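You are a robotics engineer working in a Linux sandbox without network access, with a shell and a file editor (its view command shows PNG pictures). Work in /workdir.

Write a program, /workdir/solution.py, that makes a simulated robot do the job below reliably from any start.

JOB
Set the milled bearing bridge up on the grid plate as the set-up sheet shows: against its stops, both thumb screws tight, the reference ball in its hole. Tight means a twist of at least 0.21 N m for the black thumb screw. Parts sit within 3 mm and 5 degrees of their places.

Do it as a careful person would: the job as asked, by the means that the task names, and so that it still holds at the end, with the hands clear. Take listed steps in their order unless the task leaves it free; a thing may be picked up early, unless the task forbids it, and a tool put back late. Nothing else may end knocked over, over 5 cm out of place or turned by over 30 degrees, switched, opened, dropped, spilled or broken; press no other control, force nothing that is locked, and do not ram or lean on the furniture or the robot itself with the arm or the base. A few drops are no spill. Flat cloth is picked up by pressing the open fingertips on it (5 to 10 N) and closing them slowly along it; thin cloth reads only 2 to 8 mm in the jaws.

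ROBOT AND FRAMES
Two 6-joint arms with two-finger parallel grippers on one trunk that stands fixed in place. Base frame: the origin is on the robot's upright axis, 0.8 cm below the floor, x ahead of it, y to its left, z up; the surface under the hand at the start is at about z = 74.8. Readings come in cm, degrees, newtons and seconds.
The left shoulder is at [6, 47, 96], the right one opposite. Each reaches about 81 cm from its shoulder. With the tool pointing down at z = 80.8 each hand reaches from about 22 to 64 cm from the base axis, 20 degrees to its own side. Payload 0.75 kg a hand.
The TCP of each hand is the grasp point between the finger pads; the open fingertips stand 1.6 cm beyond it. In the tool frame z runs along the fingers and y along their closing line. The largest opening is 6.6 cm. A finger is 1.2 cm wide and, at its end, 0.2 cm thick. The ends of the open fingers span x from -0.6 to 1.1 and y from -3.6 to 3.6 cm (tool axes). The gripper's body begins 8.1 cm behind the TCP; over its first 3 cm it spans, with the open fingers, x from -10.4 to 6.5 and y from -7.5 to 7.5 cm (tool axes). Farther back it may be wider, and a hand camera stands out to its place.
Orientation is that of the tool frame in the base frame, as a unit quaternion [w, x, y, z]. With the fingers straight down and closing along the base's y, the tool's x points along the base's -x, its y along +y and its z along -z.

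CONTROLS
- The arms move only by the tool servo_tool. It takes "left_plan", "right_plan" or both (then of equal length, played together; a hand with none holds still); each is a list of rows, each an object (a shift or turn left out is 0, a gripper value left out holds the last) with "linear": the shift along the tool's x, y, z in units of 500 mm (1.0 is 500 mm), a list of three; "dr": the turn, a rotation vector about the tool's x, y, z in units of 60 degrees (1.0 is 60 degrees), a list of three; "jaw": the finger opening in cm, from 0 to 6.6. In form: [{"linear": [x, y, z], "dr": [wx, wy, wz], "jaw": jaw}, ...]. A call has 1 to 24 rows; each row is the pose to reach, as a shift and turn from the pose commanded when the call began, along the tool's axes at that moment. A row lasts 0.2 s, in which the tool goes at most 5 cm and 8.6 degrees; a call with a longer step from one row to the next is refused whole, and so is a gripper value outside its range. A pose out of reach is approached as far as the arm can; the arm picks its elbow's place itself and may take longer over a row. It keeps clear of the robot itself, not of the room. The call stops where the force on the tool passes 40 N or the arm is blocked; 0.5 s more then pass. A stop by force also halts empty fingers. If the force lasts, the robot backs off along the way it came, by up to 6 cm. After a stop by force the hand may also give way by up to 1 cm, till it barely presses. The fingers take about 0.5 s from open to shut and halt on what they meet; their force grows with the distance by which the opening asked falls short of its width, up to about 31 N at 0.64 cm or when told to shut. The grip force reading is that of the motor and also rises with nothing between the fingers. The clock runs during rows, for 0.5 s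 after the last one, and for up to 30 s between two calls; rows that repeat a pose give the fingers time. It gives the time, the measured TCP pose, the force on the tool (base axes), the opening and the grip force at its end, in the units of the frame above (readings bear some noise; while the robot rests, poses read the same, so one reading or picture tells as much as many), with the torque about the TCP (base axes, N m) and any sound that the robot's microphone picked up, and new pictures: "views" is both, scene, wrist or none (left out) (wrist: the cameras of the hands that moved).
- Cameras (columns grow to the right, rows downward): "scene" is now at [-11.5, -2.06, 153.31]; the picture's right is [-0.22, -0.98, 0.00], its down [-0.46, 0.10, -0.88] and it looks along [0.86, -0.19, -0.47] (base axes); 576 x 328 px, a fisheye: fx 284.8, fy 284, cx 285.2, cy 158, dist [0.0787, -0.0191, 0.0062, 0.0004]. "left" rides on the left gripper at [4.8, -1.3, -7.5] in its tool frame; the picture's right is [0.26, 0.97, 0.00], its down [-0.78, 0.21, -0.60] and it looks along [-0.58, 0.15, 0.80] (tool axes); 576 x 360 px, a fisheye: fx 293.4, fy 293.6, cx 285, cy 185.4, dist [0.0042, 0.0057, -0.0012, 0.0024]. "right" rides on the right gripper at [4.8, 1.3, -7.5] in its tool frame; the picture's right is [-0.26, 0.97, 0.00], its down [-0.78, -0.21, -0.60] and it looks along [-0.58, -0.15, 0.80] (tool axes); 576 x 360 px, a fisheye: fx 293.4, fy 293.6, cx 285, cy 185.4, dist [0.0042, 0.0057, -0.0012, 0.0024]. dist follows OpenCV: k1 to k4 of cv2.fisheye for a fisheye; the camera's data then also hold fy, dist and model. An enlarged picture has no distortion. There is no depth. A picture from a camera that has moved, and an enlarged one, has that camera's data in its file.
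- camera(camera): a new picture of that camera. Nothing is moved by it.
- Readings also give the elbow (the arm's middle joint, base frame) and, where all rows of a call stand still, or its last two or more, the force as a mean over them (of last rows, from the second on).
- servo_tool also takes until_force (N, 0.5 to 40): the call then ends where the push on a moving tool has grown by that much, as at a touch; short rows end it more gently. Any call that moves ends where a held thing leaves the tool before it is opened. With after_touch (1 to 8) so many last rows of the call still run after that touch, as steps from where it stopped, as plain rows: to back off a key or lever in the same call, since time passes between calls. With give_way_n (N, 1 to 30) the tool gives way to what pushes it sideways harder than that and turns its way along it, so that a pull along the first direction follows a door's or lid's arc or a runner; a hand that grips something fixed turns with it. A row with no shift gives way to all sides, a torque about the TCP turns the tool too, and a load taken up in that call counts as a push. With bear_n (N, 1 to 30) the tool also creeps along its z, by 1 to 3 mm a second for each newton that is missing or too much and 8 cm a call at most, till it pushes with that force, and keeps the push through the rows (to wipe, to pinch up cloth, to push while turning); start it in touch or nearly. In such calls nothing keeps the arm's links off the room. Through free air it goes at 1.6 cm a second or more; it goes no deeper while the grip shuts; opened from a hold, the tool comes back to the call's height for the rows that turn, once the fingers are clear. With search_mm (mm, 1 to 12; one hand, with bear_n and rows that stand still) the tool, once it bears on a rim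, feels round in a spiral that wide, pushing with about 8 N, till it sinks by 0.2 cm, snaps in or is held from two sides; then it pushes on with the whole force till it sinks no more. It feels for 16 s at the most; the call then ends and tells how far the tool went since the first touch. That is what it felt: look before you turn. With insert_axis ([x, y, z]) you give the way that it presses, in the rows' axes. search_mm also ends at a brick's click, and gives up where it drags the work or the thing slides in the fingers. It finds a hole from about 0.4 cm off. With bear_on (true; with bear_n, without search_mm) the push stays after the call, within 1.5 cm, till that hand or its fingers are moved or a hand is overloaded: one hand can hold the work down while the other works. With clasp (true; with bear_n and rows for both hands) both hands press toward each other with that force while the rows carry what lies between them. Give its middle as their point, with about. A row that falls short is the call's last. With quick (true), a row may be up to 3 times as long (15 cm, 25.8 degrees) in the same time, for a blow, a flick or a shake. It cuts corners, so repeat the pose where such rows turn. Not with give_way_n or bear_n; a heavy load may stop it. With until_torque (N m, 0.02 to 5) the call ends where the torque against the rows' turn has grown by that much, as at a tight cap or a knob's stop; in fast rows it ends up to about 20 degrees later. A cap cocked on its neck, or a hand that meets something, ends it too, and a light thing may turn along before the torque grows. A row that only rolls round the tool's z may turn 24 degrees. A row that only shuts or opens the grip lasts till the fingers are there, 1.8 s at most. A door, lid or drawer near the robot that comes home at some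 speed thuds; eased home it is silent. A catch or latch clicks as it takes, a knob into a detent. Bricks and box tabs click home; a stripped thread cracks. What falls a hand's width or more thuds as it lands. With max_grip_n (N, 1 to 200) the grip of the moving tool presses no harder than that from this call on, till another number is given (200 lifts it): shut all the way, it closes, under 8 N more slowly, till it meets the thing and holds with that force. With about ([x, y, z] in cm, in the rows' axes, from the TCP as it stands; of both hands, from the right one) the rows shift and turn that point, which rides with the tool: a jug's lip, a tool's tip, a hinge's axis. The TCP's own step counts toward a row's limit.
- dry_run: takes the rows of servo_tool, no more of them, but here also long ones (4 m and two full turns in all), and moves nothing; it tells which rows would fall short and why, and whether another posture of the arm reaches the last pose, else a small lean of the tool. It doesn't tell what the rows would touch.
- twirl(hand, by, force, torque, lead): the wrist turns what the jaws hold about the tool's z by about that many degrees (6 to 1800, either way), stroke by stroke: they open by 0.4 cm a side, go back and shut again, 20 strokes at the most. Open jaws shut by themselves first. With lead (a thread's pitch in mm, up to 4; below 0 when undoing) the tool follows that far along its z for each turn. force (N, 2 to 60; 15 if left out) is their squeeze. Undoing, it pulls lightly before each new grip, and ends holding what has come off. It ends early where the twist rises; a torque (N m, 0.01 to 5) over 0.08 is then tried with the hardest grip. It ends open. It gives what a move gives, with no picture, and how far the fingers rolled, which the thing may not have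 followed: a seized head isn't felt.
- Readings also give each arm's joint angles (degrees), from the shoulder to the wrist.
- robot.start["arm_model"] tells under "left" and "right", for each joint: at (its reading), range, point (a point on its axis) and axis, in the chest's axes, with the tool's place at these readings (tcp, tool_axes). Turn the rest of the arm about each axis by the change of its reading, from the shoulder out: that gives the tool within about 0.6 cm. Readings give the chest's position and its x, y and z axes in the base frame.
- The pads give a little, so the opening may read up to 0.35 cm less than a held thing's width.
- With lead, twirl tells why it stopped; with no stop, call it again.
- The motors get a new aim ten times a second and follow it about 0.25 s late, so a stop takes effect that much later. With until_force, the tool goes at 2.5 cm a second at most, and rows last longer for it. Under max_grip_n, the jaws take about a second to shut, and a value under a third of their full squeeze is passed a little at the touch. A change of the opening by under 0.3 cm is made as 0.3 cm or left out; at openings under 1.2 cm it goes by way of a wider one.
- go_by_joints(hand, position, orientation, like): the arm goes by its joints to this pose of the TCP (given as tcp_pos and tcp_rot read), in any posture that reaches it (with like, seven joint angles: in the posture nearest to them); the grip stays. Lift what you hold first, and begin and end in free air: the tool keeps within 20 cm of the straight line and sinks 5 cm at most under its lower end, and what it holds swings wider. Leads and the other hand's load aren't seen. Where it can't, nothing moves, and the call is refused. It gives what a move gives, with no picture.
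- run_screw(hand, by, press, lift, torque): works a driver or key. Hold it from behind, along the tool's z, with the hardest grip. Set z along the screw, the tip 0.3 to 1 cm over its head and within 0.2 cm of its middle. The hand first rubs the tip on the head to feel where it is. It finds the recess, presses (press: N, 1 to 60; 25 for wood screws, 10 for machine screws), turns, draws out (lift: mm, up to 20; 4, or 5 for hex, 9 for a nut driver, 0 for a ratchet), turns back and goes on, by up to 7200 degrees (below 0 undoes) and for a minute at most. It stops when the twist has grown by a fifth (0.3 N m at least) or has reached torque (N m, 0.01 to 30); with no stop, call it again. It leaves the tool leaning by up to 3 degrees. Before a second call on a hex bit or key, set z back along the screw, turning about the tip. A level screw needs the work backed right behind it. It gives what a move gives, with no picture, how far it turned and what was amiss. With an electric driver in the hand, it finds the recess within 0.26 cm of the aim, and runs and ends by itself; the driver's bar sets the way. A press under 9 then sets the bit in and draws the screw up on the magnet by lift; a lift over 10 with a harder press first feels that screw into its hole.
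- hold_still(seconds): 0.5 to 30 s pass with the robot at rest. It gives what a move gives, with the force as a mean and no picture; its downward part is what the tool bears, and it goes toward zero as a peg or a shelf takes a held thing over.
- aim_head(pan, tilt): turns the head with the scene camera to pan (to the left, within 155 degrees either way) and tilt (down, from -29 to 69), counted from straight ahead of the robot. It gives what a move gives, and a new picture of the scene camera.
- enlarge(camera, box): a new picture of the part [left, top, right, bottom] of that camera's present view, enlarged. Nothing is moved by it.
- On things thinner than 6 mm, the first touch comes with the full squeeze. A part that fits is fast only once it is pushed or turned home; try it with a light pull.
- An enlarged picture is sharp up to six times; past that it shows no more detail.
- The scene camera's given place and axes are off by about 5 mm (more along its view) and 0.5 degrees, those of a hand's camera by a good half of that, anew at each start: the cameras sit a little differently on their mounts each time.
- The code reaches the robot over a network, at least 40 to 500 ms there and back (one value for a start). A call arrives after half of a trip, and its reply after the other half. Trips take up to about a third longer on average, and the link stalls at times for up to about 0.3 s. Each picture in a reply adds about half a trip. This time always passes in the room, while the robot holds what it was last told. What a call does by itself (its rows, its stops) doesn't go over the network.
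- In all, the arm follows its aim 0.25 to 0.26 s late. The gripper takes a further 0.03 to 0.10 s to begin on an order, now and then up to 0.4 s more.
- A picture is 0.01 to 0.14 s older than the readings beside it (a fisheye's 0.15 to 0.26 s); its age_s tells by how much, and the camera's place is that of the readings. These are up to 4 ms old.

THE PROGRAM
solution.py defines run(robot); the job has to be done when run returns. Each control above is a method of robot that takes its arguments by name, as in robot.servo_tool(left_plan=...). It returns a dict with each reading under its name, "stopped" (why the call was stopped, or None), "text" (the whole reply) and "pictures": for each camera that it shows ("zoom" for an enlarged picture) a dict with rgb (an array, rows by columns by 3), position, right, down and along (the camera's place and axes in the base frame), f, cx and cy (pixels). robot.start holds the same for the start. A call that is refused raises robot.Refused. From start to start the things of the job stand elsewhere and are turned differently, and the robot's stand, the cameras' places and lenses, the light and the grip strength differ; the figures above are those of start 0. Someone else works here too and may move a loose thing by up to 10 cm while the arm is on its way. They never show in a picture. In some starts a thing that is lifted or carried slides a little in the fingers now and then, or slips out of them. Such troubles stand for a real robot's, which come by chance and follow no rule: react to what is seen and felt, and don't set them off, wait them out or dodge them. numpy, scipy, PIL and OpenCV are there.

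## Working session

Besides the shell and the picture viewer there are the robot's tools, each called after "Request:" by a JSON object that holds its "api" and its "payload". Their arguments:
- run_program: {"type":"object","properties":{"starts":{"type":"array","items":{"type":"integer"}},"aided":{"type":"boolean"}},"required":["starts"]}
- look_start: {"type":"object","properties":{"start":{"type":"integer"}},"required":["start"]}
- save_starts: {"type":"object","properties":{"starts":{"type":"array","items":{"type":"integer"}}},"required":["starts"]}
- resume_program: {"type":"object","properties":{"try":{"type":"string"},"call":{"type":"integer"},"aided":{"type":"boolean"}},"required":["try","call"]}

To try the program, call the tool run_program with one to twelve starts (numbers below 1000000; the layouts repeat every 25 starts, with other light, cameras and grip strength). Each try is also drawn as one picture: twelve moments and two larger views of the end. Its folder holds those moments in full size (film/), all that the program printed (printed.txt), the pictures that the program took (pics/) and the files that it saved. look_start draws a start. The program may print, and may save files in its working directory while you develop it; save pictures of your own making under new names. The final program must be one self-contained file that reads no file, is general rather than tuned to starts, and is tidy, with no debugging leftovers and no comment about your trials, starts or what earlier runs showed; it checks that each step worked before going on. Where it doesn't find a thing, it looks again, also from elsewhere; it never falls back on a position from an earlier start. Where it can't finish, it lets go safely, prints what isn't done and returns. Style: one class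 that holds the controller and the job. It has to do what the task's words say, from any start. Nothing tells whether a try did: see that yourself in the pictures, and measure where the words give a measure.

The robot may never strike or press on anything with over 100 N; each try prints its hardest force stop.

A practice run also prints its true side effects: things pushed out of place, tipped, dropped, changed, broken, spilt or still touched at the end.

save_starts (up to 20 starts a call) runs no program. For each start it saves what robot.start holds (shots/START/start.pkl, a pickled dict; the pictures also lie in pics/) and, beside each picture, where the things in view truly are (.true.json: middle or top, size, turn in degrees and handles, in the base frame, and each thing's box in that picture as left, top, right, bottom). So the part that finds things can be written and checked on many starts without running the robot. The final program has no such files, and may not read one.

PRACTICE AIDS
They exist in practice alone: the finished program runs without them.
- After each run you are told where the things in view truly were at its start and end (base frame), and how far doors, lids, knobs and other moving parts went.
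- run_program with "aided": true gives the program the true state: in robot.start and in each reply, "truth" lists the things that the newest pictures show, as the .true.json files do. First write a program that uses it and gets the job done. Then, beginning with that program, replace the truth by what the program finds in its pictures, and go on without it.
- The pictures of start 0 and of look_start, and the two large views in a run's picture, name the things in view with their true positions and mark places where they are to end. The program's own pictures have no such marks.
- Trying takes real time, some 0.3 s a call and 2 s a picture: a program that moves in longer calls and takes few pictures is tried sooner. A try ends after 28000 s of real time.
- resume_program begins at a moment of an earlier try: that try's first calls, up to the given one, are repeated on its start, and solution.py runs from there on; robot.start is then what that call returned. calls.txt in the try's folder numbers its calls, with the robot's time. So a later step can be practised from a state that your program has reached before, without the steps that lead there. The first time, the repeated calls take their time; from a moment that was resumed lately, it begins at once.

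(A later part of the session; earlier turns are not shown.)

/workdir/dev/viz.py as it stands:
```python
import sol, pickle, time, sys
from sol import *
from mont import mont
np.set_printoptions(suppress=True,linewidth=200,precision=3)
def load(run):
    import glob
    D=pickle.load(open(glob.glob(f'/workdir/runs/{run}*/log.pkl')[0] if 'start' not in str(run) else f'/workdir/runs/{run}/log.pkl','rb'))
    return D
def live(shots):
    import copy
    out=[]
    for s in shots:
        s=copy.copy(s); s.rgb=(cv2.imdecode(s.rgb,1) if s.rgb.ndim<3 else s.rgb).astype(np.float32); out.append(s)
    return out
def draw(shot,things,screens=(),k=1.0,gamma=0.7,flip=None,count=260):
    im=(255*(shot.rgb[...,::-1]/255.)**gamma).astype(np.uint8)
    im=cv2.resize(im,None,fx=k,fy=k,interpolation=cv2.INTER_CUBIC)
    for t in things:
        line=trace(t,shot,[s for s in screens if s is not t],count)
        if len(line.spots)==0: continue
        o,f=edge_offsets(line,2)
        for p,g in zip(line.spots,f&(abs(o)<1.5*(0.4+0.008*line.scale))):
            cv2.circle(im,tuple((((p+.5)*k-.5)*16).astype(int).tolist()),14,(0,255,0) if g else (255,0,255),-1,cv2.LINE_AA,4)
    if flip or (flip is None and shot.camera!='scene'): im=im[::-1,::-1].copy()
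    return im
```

Request:
{"api": "run_program", "payload": {"starts": [216,217,218,219,220,221,222,223,224,225]}}

```text
start 216: the program ran to its end; ended at 1347 s after 563 calls; force stops 0; side effects: none; picture: runs/031_start216/film.png
truly, at the start (base frame, cm): blue support middle [46.8, 31.7, 77.0], turned -79.0 degrees; red stop pin middle [47.6, 27.6, 77.9], turned -79.0 degrees; blue support middle [48.4, 23.5, 77.0], turned -79.0 degrees; red stop pin middle [51.5, 32.7, 77.9], turned -79.0 degrees; blue support middle [52.3, 28.5, 77.0], turned -79.0 degrees; red stop pin middle [53.1, 24.4, 77.9], turned -79.0 degrees; reference ball middle [54.0, 20.3, 79.0], turned -79.0 degrees; milled bearing bridge middle [48.5, -29.1, 76.3], turned -65.0 degrees; yellow clamp middle [61.7, -23.9, 78.1], turned -79.0 degrees; yellow clamp middle [67.0, -22.8, 78.1], turned -79.0 degrees
truly, at the end (base frame, cm): red stop pin middle [52.3, 6.1, 78.2], turned -141.0 degrees; blue support middle [53.5, 0.1, 77.2], turned -136.0 degrees; red stop pin middle [58.9, 4.3, 78.2], turned -11.0 degrees; reference ball middle [64.7, -9.9, 79.2], turned -156.0 degrees; milled bearing bridge middle [56.3, -0.7, 80.3], turned -78.0 degrees; yellow clamp middle [55.1, 7.3, 78.3], turned -79.0 degrees; yellow clamp middle [58.3, -8.8, 78.3], turned 104.0 degrees; black thumb screw middle [55.3, 6.6, 79.7], turned -131.0 degrees; black thumb screw middle [58.2, -8.1, 79.7], turned -83.0 degrees
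The bridge is set up as the sheet shows.

start 217: the program ran to its end; ended at 1351 s after 599 calls; force stops 0; side effects: none; picture: runs/031_start217/film.png
truly, at the start (base frame, cm): blue support middle [51.5, 29.1, 75.8], turned -85.0 degrees; red stop pin middle [51.9, 24.9, 76.7], turned -85.0 degrees; blue support middle [52.2, 20.7, 75.8], turned -85.0 degrees; red stop pin middle [56.3, 29.5, 76.7], turned -85.0 degrees; blue support middle [56.6, 25.3, 75.8], turned -85.0 degrees; red stop pin middle [57.0, 21.1, 76.7], turned -85.0 degrees; reference ball middle [57.4, 16.9, 77.8], turned -85.0 degrees; milled bearing bridge middle [38.0, -22.5, 75.1], turned -74.0 degrees; yellow clamp middle [60.0, -27.9, 76.9], turned -85.0 degrees; yellow clamp middle [65.4, -27.4, 76.9], turned -85.0 degrees; black thumb screw middle [61.0, -39.2, 77.7], turned -85.0 degrees
truly, at the end (base frame, cm): blue support middle [54.6, -3.1, 76.0], turned -23.0 degrees; red stop pin middle [54.1, 3.0, 77.0], turned -153.0 degrees; reference ball middle [64.6, -14.3, 78.0], turned -111.0 degrees; milled bearing bridge middle [57.3, -4.2, 79.1], turned -85.0 degrees; yellow clamp middle [57.1, 3.9, 77.1], turned -85.0 degrees; yellow clamp middle [58.4, -12.5, 77.1], turned 97.0 degrees; black thumb screw middle [57.1, 3.2, 78.5], turned -39.0 degrees; black thumb screw middle [58.4, -11.8, 78.5], turned -80.0 degrees
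The bridge is set up as the sheet shows.

start 218: the program ran to its end; ended at 1491 s after 638 calls; force stops 0; side effects: none; picture: runs/031_start218/film.png
truly, at the start (base frame, cm): blue support middle [51.7, 30.0, 77.1], turned -82.0 degrees; red stop pin middle [52.2, 25.9, 78.1], turned -82.0 degrees; blue support middle [52.8, 21.7, 77.1], turned -82.0 degrees; red stop pin middle [56.4, 30.7, 78.1], turned -82.0 degrees; blue support middle [57.0, 26.5, 77.1], turned -82.0 degrees; red stop pin middle [57.6, 22.4, 78.1], turned -82.0 degrees; reference ball middle [58.1, 18.2, 79.1], turned -82.0 degrees; milled bearing bridge middle [49.4, -27.0, 76.5], turned -39.0 degrees; yellow clamp middle [63.0, -26.4, 78.2], turned -82.0 degrees; yellow clamp middle [68.4, -25.7, 78.2], turned -82.0 degrees; black thumb screw middle [64.5, -37.7, 79.0], turned -82.0 degrees
truly, at the end (base frame, cm): red stop pin middle [55.6, 4.1, 78.3], turned -60.0 degrees; blue support middle [56.4, -1.9, 77.3], turned -134.0 degrees; reference ball middle [66.9, -12.6, 79.3], turned -112.0 degrees; milled bearing bridge middle [59.0, -2.9, 80.5], turned -82.0 degrees; yellow clamp middle [58.4, 5.1, 78.4], turned -83.0 degrees; yellow clamp middle [60.6, -11.2, 78.4], turned 100.0 degrees; black thumb screw middle [58.6, 4.4, 79.8], turned -134.0 degrees; black thumb screw middle [60.6, -10.4, 79.8], turned -92.0 degrees
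The bridge is set up as the sheet shows.

start 219: the program ran to its end; ended at 1516 s after 605 calls; force stops 1, the hardest at 40 N; side effects: none; picture: runs/031_start219/film.png
truly, at the start (base frame, cm): blue support middle [50.7, 27.5, 75.3], turned -85.0 degrees; red stop pin middle [51.0, 23.3, 76.3], turned -85.0 degrees; blue support middle [51.4, 19.2, 75.3], turned -85.0 degrees; red stop pin middle [55.4, 27.9, 76.3], turned -85.0 degrees; blue support middle [55.8, 23.7, 75.3], turned -85.0 degrees; red stop pin middle [56.1, 19.5, 76.3], turned -85.0 degrees; reference ball middle [56.5, 15.4, 77.3], turned -85.0 degrees; milled bearing bridge middle [49.4, -38.1, 74.7], turned -60.0 degrees; yellow clamp middle [59.1, -29.4, 76.4], turned -85.0 degrees; yellow clamp middle [64.5, -29.0, 76.4], turned -85.0 degrees; black thumb screw middle [60.0, -40.7, 77.2], turned -85.0 degrees; black thumb screw middle [65.4, -40.3, 77.2], turned -85.0 degrees; set-up sheet middle [78.7, 22.1, 86.3], turned -67.0 degrees
truly, at the end (base frame, cm): blue support middle [53.7, -4.6, 75.5], turned -39.0 degrees; red stop pin middle [53.2, 1.4, 76.5], turned -67.0 degrees; reference ball middle [63.7, -15.8, 77.5], turned -90.0 degrees; milled bearing bridge middle [56.3, -5.9, 78.7], turned -86.0 degrees; yellow clamp middle [56.1, 2.3, 76.6], turned -87.0 degrees; yellow clamp middle [57.5, -14.1, 76.6], turned 97.0 degrees; black thumb screw middle [56.2, 1.6, 78.0], turned -103.0 degrees; black thumb screw middle [57.5, -13.4, 78.0], turned -91.0 degrees
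The bridge is set up as the sheet shows.

start 220: the program ran to its end; ended at 1354 s after 588 calls; force stops 0; side effects: none; picture: runs/031_start220/film.png
truly, at the start (base frame, cm): blue support middle [54.6, 33.1, 77.2], turned -92.0 degrees; red stop pin middle [54.4, 28.9, 78.2], turned -92.0 degrees; blue support middle [54.3, 24.7, 77.2], turned -92.0 degrees; red stop pin middle [59.4, 32.9, 78.2], turned -92.0 degrees; blue support middle [59.2, 28.7, 77.2], turned -92.0 degrees; red stop pin middle [59.1, 24.5, 78.2], turned -92.0 degrees; reference ball middle [58.9, 20.3, 79.2], turned -92.0 degrees; milled bearing bridge middle [36.3, -18.9, 76.6], turned -75.0 degrees; yellow clamp middle [56.3, -24.4, 78.3], turned -92.0 degrees; yellow clamp middle [61.7, -24.6, 78.3], turned -92.0 degrees; black thumb screw middle [55.9, -35.8, 79.1], turned -92.0 degrees; black thumb screw middle [61.3, -36.0, 79.1], turned -92.0 degrees
truly, at the end (base frame, cm): red stop pin middle [54.1, 6.8, 78.4], turned -84.0 degrees; red stop pin middle [60.1, 3.6, 78.4], turned -92.0 degrees; blue support middle [53.9, 0.8, 77.4], turned -137.0 degrees; reference ball middle [62.5, -11.5, 79.4], turned -122.0 degrees; milled bearing bridge middle [56.5, -0.8, 80.5], turned -93.0 degrees; yellow clamp middle [57.2, 7.4, 78.5], turned -91.0 degrees; yellow clamp middle [56.5, -9.0, 78.5], turned 91.0 degrees; black thumb screw middle [56.6, -8.3, 79.9], turned -98.0 degrees; black thumb screw middle [57.1, 6.7, 79.9], turned -171.0 degrees
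The bridge is set up as the sheet shows.

start 221: the program ran to its end; ended at 1656 s after 658 calls; force stops 0; side effects: none; picture: runs/031_start221/film.png
truly, at the start (base frame, cm): blue support middle [47.8, 35.0, 75.7], turned -77.0 degrees; red stop pin middle [48.8, 30.9, 76.7], turned -77.0 degrees; blue support middle [49.7, 26.8, 75.7], turned -77.0 degrees; red stop pin middle [52.5, 36.1, 76.7], turned -77.0 degrees; blue support middle [53.4, 32.0, 75.7], turned -77.0 degrees; red stop pin middle [54.4, 27.9, 76.7], turned -77.0 degrees; reference ball middle [55.3, 23.8, 77.7], turned -77.0 degrees; milled bearing bridge middle [45.5, -18.0, 75.1], turned -84.0 degrees; yellow clamp middle [64.3, -20.1, 76.8], turned -77.0 degrees; yellow clamp middle [69.6, -18.9, 76.8], turned -77.0 degrees; black thumb screw middle [66.9, -31.2, 77.6], turned -77.0 degrees; black thumb screw middle [72.1, -30.0, 77.6], turned -77.0 degrees
truly, at the end (base frame, cm): red stop pin middle [54.1, 9.5, 76.9], turned -47.0 degrees; blue support middle [55.5, 3.6, 75.9], turned -131.0 degrees; red stop pin middle [60.7, 7.9, 76.9], turned -9.0 degrees; reference ball middle [66.9, -6.1, 77.9], turned -116.0 degrees; milled bearing bridge middle [58.3, 2.9, 79.0], turned -76.0 degrees; yellow clamp middle [56.9, 10.9, 77.0], turned -76.0 degrees; yellow clamp middle [60.5, -5.2, 77.0], turned 105.0 degrees; black thumb screw middle [57.0, 10.1, 78.4], turned -35.0 degrees; black thumb screw middle [60.4, -4.5, 78.4], turned -73.0 degrees
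The bridge is set up as the sheet shows.

start 222: the program ran to its end; ended at 1233 s after 539 calls; force stops 0; side effects: none; picture: runs/031_start222/film.png
truly, at the start (base frame, cm): blue support middle [48.2, 33.5, 76.9], turned -80.0 degrees; red stop pin middle [48.9, 29.3, 77.9], turned -80.0 degrees; blue support middle [49.6, 25.2, 76.9], turned -80.0 degrees; red stop pin middle [52.9, 34.3, 77.9], turned -80.0 degrees; blue support middle [53.6, 30.1, 76.9], turned -80.0 degrees; red stop pin middle [54.4, 26.0, 77.9], turned -80.0 degrees; reference ball middle [55.1, 21.9, 78.9], turned -80.0 degrees; milled bearing bridge middle [43.0, -21.1, 76.2], turned -85.0 degrees; yellow clamp middle [61.8, -22.5, 78.0], turned -80.0 degrees; yellow clamp middle [67.1, -21.6, 78.0], turned -80.0 degrees; black thumb screw middle [63.7, -33.7, 78.8], turned -80.0 degrees; black thumb screw middle [69.0, -32.7, 78.8], turned -80.0 degrees
truly, at the end (base frame, cm): red stop pin middle [59.7, 5.7, 78.1], turned -170.0 degrees; red stop pin middle [53.1, 7.7, 78.1], turned -92.0 degrees; blue support middle [54.2, 1.7, 77.1], turned -139.0 degrees; reference ball middle [65.1, -8.6, 79.1], turned -159.0 degrees; milled bearing bridge middle [57.0, 0.9, 80.2], turned -80.0 degrees; yellow clamp middle [56.0, 8.9, 78.2], turned -79.0 degrees; yellow clamp middle [58.7, -7.3, 78.2], turned 102.0 degrees; black thumb screw middle [56.1, 8.1, 79.6], turned -27.0 degrees; black thumb screw middle [58.7, -6.6, 79.6], turned -89.0 degrees
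The bridge is set up as the sheet shows.

start 223: the program ran to its end; ended at 1383 s after 627 calls; force stops 0; side effects: none; picture: runs/031_start223/film.png
truly, at the start (base frame, cm): blue support middle [54.7, 25.6, 75.4], turned -90.0 degrees; red stop pin middle [54.7, 21.4, 76.3], turned -90.0 degrees; red stop pin middle [59.5, 25.6, 76.3], turned -90.0 degrees; blue support middle [59.5, 21.4, 75.4], turned -90.0 degrees; red stop pin middle [59.6, 17.2, 76.3], turned -90.0 degrees; reference ball middle [59.6, 13.0, 77.3], turned -90.0 degrees; milled bearing bridge middle [39.2, -35.4, 74.7], turned -110.0 degrees; yellow clamp middle [58.6, -31.8, 76.4], turned -90.0 degrees; yellow clamp middle [64.0, -31.8, 76.4], turned -90.0 degrees; black thumb screw middle [58.7, -43.2, 77.2], turned -90.0 degrees; set-up sheet middle [77.1, 15.0, 86.4], turned -81.0 degrees
truly, at the end (base frame, cm): red stop pin middle [55.2, -0.6, 76.6], turned -149.0 degrees; blue support middle [55.3, -6.7, 75.5], turned -127.0 degrees; reference ball middle [64.3, -18.6, 77.5], turned -99.0 degrees; milled bearing bridge middle [57.8, -8.1, 78.7], turned -90.0 degrees; yellow clamp middle [58.3, 0.1, 76.6], turned -88.0 degrees; yellow clamp middle [58.3, -16.4, 76.6], turned 90.0 degrees; black thumb screw middle [58.3, -15.7, 78.0], turned -97.0 degrees; black thumb screw middle [58.2, -0.7, 78.0], turned -138.0 degrees
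The bridge is set up as the sheet shows.

start 224: the program ran to its end; ended at 1461 s after 638 calls; force stops 0; side effects: none; picture: runs/031_start224/film.png
truly, at the start (base frame, cm): blue support middle [48.8, 31.3, 76.9], turned -81.0 degrees; red stop pin middle [49.4, 27.2, 77.9], turned -81.0 degrees; blue support middle [50.1, 23.0, 76.9], turned -81.0 degrees; red stop pin middle [53.6, 32.0, 77.9], turned -81.0 degrees; blue support middle [54.2, 27.9, 76.9], turned -81.0 degrees; red stop pin middle [54.8, 23.7, 77.9], turned -81.0 degrees; reference ball middle [55.4, 19.6, 78.9], turned -81.0 degrees; milled bearing bridge middle [45.2, -25.6, 76.2], turned -82.0 degrees; yellow clamp middle [61.0, -24.9, 78.0], turned -81.0 degrees; yellow clamp middle [66.3, -24.1, 78.0], turned -81.0 degrees; black thumb screw middle [62.7, -36.2, 78.8], turned -81.0 degrees; set-up sheet middle [73.4, 23.5, 87.9], turned -77.0 degrees
truly, at the end (base frame, cm): red stop pin middle [53.1, 5.5, 78.1], turned -141.0 degrees; blue support middle [54.0, -0.5, 77.1], turned -133.0 degrees; reference ball middle [64.7, -11.1, 79.1], turned -127.0 degrees; milled bearing bridge middle [56.7, -1.5, 80.2], turned -82.0 degrees; yellow clamp middle [55.9, 6.5, 78.2], turned -83.0 degrees; yellow clamp middle [58.4, -9.7, 78.2], turned 99.0 degrees; black thumb screw middle [56.1, 5.8, 79.6], turned -139.0 degrees; black thumb screw middle [58.3, -9.0, 79.6], turned -84.0 degrees
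The bridge is set up as the sheet shows.

start 225: the program ran to its end; ended at 1399 s after 587 calls; force stops 0; side effects: none; picture: runs/031_start225/film.png
truly, at the start (base frame, cm): blue support middle [44.9, 36.4, 76.2], turned -76.0 degrees; red stop pin middle [46.0, 32.4, 77.2], turned -76.0 degrees; blue support middle [47.0, 28.3, 76.2], turned -76.0 degrees; red stop pin middle [49.6, 37.6, 77.2], turned -76.0 degrees; blue support middle [50.6, 33.6, 76.2], turned -76.0 degrees; red stop pin middle [51.7, 29.5, 77.2], turned -76.0 degrees; reference ball middle [52.7, 25.4, 78.2], turned -76.0 degrees; milled bearing bridge middle [49.8, -27.6, 75.6], turned -102.0 degrees; yellow clamp middle [62.9, -18.3, 77.3], turned -76.0 degrees; yellow clamp middle [68.1, -16.9, 77.3], turned -76.0 degrees; black thumb screw middle [65.7, -29.2, 78.1], turned -76.0 degrees; black thumb screw middle [70.9, -27.9, 78.1], turned -76.0 degrees; set-up sheet middle [72.6, 37.0, 87.2], turned -63.0 degrees
truly, at the end (base frame, cm): red stop pin middle [51.9, 11.1, 77.4], turned -55.0 degrees; red stop pin middle [58.5, 9.7, 77.4], turned -53.0 degrees; blue support middle [53.4, 5.3, 76.4], turned -52.0 degrees; reference ball middle [65.1, -4.1, 78.4], turned -84.0 degrees; milled bearing bridge middle [56.2, 4.3, 79.6], turned -75.0 degrees; yellow clamp middle [54.7, 12.5, 77.5], turned -74.0 degrees; yellow clamp middle [58.7, -3.4, 77.5], turned 107.0 degrees; black thumb screw middle [54.8, 11.8, 78.9], turned -54.0 degrees; black thumb screw middle [58.5, -2.7, 78.9], turned -75.0 degrees
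The bridge is set up as the sheet shows.
```

```bash
cd /workdir && ls runs | tail -15 && ls runs/031_start216 && wc -l solution.py && for d in runs/031_start*; do echo "== $d"; cat $d/printed.txt | tail -8; wc -l $d/calls.txt; done
```

```text
029_start212
029_start213
029_start214
029_start215
030_start215
031_start216
031_start217
031_start218
031_start219
031_start220
031_start221
031_start222
031_start223
031_start224
031_start225
calls.txt
film
film.png
pics
printed.txt
solution.py
1516 solution.py
== runs/031_start216
The bridge is set up as the sheet shows.
563 runs/031_start216/calls.txt
== runs/031_start217
The bridge is set up as the sheet shows.
599 runs/031_start217/calls.txt
== runs/031_start218
The bridge is set up as the sheet shows.
638 runs/031_start218/calls.txt
== runs/031_start219
The bridge is set up as the sheet shows.
605 runs/031_start219/calls.txt
== runs/031_start220
The bridge is set up as the sheet shows.
588 runs/031_start220/calls.txt
== runs/031_start221
The bridge is set up as the sheet shows.
658 runs/031_start221/calls.txt
== runs/031_start222
The bridge is set up as the sheet shows.
539 runs/031_start222/calls.txt
== runs/031_start223
The bridge is set up as the sheet shows.
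627 runs/031_start223/calls.txt
== runs/031_start224
The bridge is set up as the sheet shows.
638 runs/031_start224/calls.txt
== runs/031_start225
The bridge is set up as the sheet shows.
587 runs/031_start225/calls.txt
```

```bash
cd /workdir && head -30 runs/031_start219/calls.txt | cut -c1-260; grep -n -i -E "left the tool|slip|thud|fell|overload|40 N|blocked" runs/031_start*/calls.txt | cut -c1-260 | head -40
```

```text
1 2.3 s go_by_joints
2 4.2 s go_by_joints
3 6.3 s go_by_joints
4 8.5 s go_by_joints
5 10.0 s aim_head
6 10.9 s enlarge
7 16.9 s servo_tool
8 22.5 s servo_tool
9 23.8 s servo_tool
10 24.1 s camera
11 29.7 s servo_tool
12 30.0 s camera
13 36.8 s servo_tool
14 37.2 s camera
15 41.0 s servo_tool
16 41.4 s camera
17 47.0 s servo_tool
18 47.4 s camera
19 53.2 s servo_tool
20 54.5 s servo_tool
21 54.8 s camera
22 60.3 s servo_tool
23 60.6 s camera
24 64.5 s servo_tool
25 66.6 s go_by_joints
26 68.7 s go_by_joints
27 74.3 s servo_tool
28 79.0 s servo_tool
29 79.3 s camera
30 85.3 s servo_tool
```

```bash
cd /workdir && cmp solution.py runs/031_start216/solution.py && echo same; cat runs/031_start*/calls.txt | sed -E 's/^[0-9]+ [0-9.]+ s //' | sort | uniq -c | sort -rn | head -30; ls runs/031_start219/pics | head -5; ls runs/031_start219/pics | wc -l; ls runs/031_start219/film; cat dev/fin.py | head -60
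```

```text
same
   4694 servo_tool
    637 enlarge
    388 go_by_joints
    313 camera
     10 aim_head
000_left.json
000_left.png
000_right.json
000_right.png
000_scene.json
200
00_0s.png
01_53s.png
02_97s.png
03_160s.png
04_232s.png
05_369s.png
06_521s.png
07_755s.png
08_888s.png
09_1102s.png
10_1287s.png
11_1516s.png
# final accuracy from the last truth of aided runs
import sys,glob; sys.path.insert(0,'dev')
from viz import *
np.set_printoptions(precision=2)
NAMES={'support':'blue support','pin':'red stop pin','bridge':'milled bearing bridge','clamp':'yellow clamp','screw':'black thumb screw','ball':'reference ball'}
def judge(T,base=None):
    goal=[(k,at(g,SHAPES[k].middle),g) for k,_,g in SHEET]
    def errs(base):
        out=[]
        for k,c,g in goal:
            cand=[t for t in T if t['name']==NAMES[k]]
            if not cand: out.append(None); continue
            t=min(cand,key=lambda t:length(at(base,t['centre'])-c)); out.append((k,at(base,t['centre']),c,t,g))
        return [o for o in out if o]
    if base is None:
        b=[t for t in T if 'bridge' in t['name']][0]; base=frame([-0.05,-0.5,3.6])@inverse(frame(b['centre'],rot('z',b['yaw'])))
    for _ in range(2):
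        E=[e for e in errs(base) if e[0] in ('support','ball','screw','pin') and length(e[1]-e[2])<3]
        A=np.array([e[1] for e in E]);B=np.array([e[2] for e in E]); a=(A-A.mean(0))[:,:2]@[1,1j]; b=(B-B.mean(0))[:,:2]@[1,1j]
        base=frame(B.mean(0),rot('z',np.degrees(np.angle((b*np.conj(a)).sum()))))@frame(-A.mean(0))@base
    E=errs(base); s=[]
    for k,p,c,t,g in E:
        yaw=wrap(t['yaw']+bearing(base[:3,0])-bearing(g[:3,0]))
        if k in ('bridge','clamp'): s.append('%s %s yaw %.0f t%d'%(k[:2],p-c,yaw,t['tilt']))
    r=[e for e in E if e[0] not in ('bridge','clamp')]
    return 'n%d round max %.2f tilt %d | '%(len(E),max(length(e[1]-e[2]) for e in r),max(e[3]['tilt'] for e in r))+' | '.join(s)
if __name__=='__main__':
  for f in sorted(glob.glob('runs/%s_start*/log.pkl'%sys.argv[1])):
    d=pickle.load(open(f,'rb'))
    try: print(f.split('/')[1],judge(max((e['r']['truth'] for e in d['log'][-3:]),key=len),d['state']['base']))
    except Exception as e: print(f.split('/')[1],'-')
```

View /workdir/runs/031_start219/film.png

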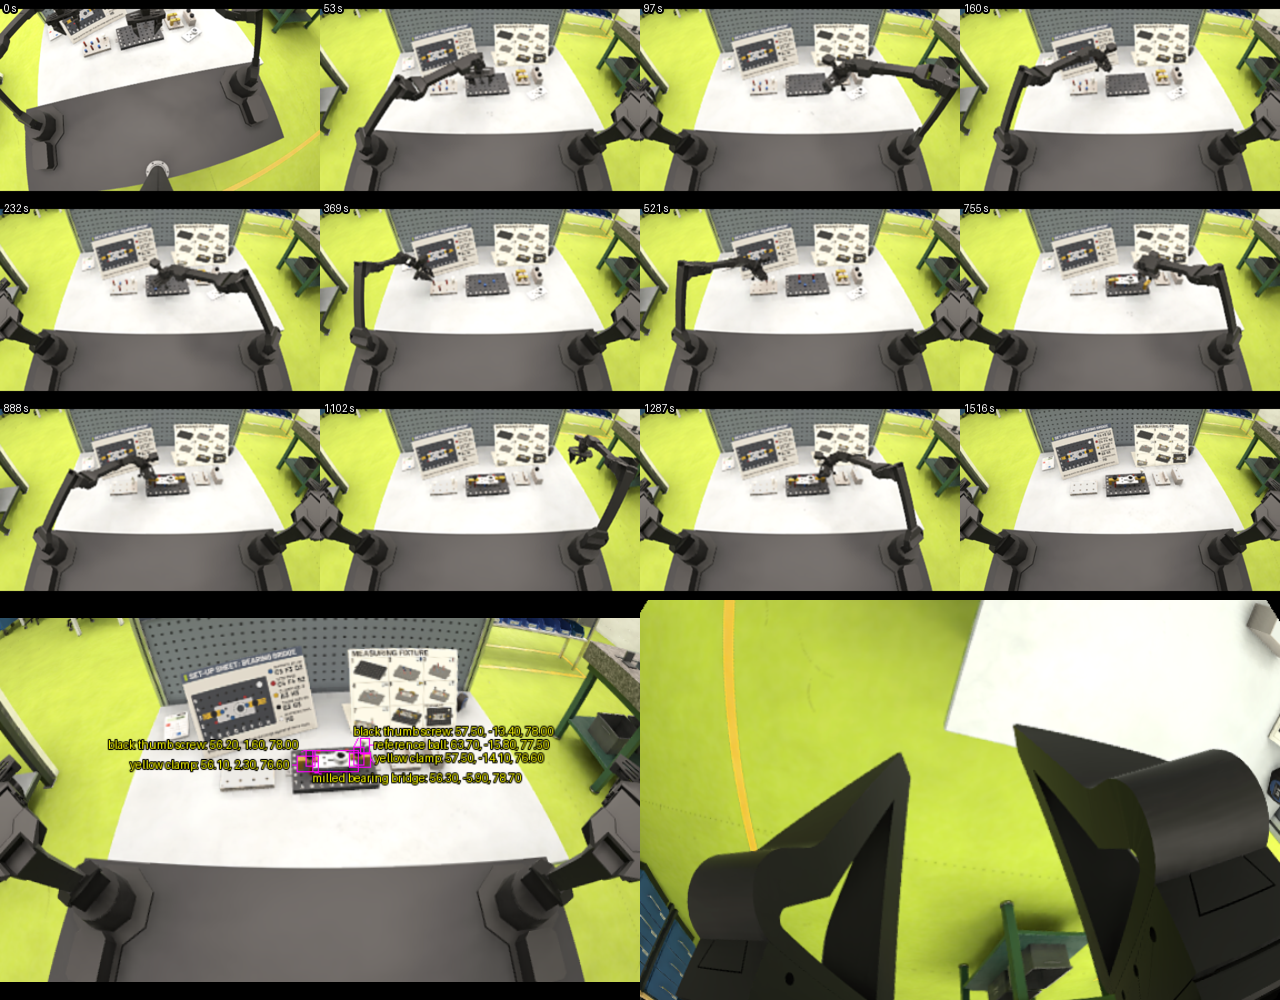

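```bash
cd /workdir && cat > /tmp/chk.py <<'E'
import numpy as np
D={216:((56.3,-0.7),(55.3,6.6),(58.2,-8.1),-78),217:((57.3,-4.2),(57.1,3.2),(58.4,-11.8),-85),218:((59.0,-2.9),(58.6,4.4),(60.6,-10.4),-82),219:((56.3,-5.9),(56.2,1.6),(57.5,-13.4),-86),220:((56.5,-0.8),(57.1,6.7),(56.6,-8.3),-93),221:((58.3,2.9),(57.0,10.1),(60.4,-4.5),-76),222:((57.0,0.9),(56.1,8.1),(58.7,-6.6),-80),223:((57.8,-8.1),(58.2,-0.7),(58.3,-15.7),-90),224:((56.7,-1.5),(56.1,5.8),(58.3,-9.0),-82),225:((56.2,4.3),(54.8,11.8),(58.5,-2.7),-75)}
for s,(b,p,q,y) in D.items():
    b,p,q=[complex(*v) for v in (b,p,q)]
    u=(q-p)/abs(q-p); e=(b-(p+q)/2)/u-complex(-0.05,-0.5)
    print(s,'span %.2f'%abs(q-p),'err mm %.1f %.1f'%(e.real*10,e.imag*10),'yaw %.1f'%(y-np.degrees(np.angle(u))))
E
python3 /tmp/chk.py; ls runs/031_start219/pics | tail -12; for s in 216 217 218 219 220 221 222 223 224 225; do tail -1 runs/031_start$s/calls.txt; done; ls runs/031_start216/pics | tail -4
```

```text
216 span 14.98 err mm -0.9 0.7 yaw 0.8
217 span 15.06 err mm -0.9 0.6 yaw 0.0
218 span 14.93 err mm -1.3 -0.8 yaw 0.3
219 span 15.06 err mm 0.0 -0.5 yaw -1.0
220 span 15.01 err mm 0.6 1.5 yaw -1.1
221 span 14.99 err mm -1.4 1.3 yaw 0.9
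222 span 14.93 err mm -1.7 1.3 yaw -0.0
223 span 15.00 err mm -0.5 0.5 yaw -0.4
224 span 14.96 err mm -1.2 0.2 yaw -0.5
225 span 14.96 err mm 1.8 0.0 yaw 0.7
634_zoom.json
634_zoom.png
641_zoom.json
641_zoom.png
648_zoom.json
648_zoom.png
655_right.json
655_right.png
656_zoom.json
656_zoom.png
663_zoom.json
663_zoom.png
563 1346.8 s go_by_joints
599 1350.8 s go_by_joints
638 1490.8 s go_by_joints
605 1516.2 s go_by_joints
588 1353.5 s go_by_joints
658 1656.0 s go_by_joints
539 1233.2 s go_by_joints
627 1383.1 s go_by_joints
638 1460.7 s go_by_joints
587 1399.3 s go_by_joints
615_zoom.json
615_zoom.png
620_zoom.json
620_zoom.png
```

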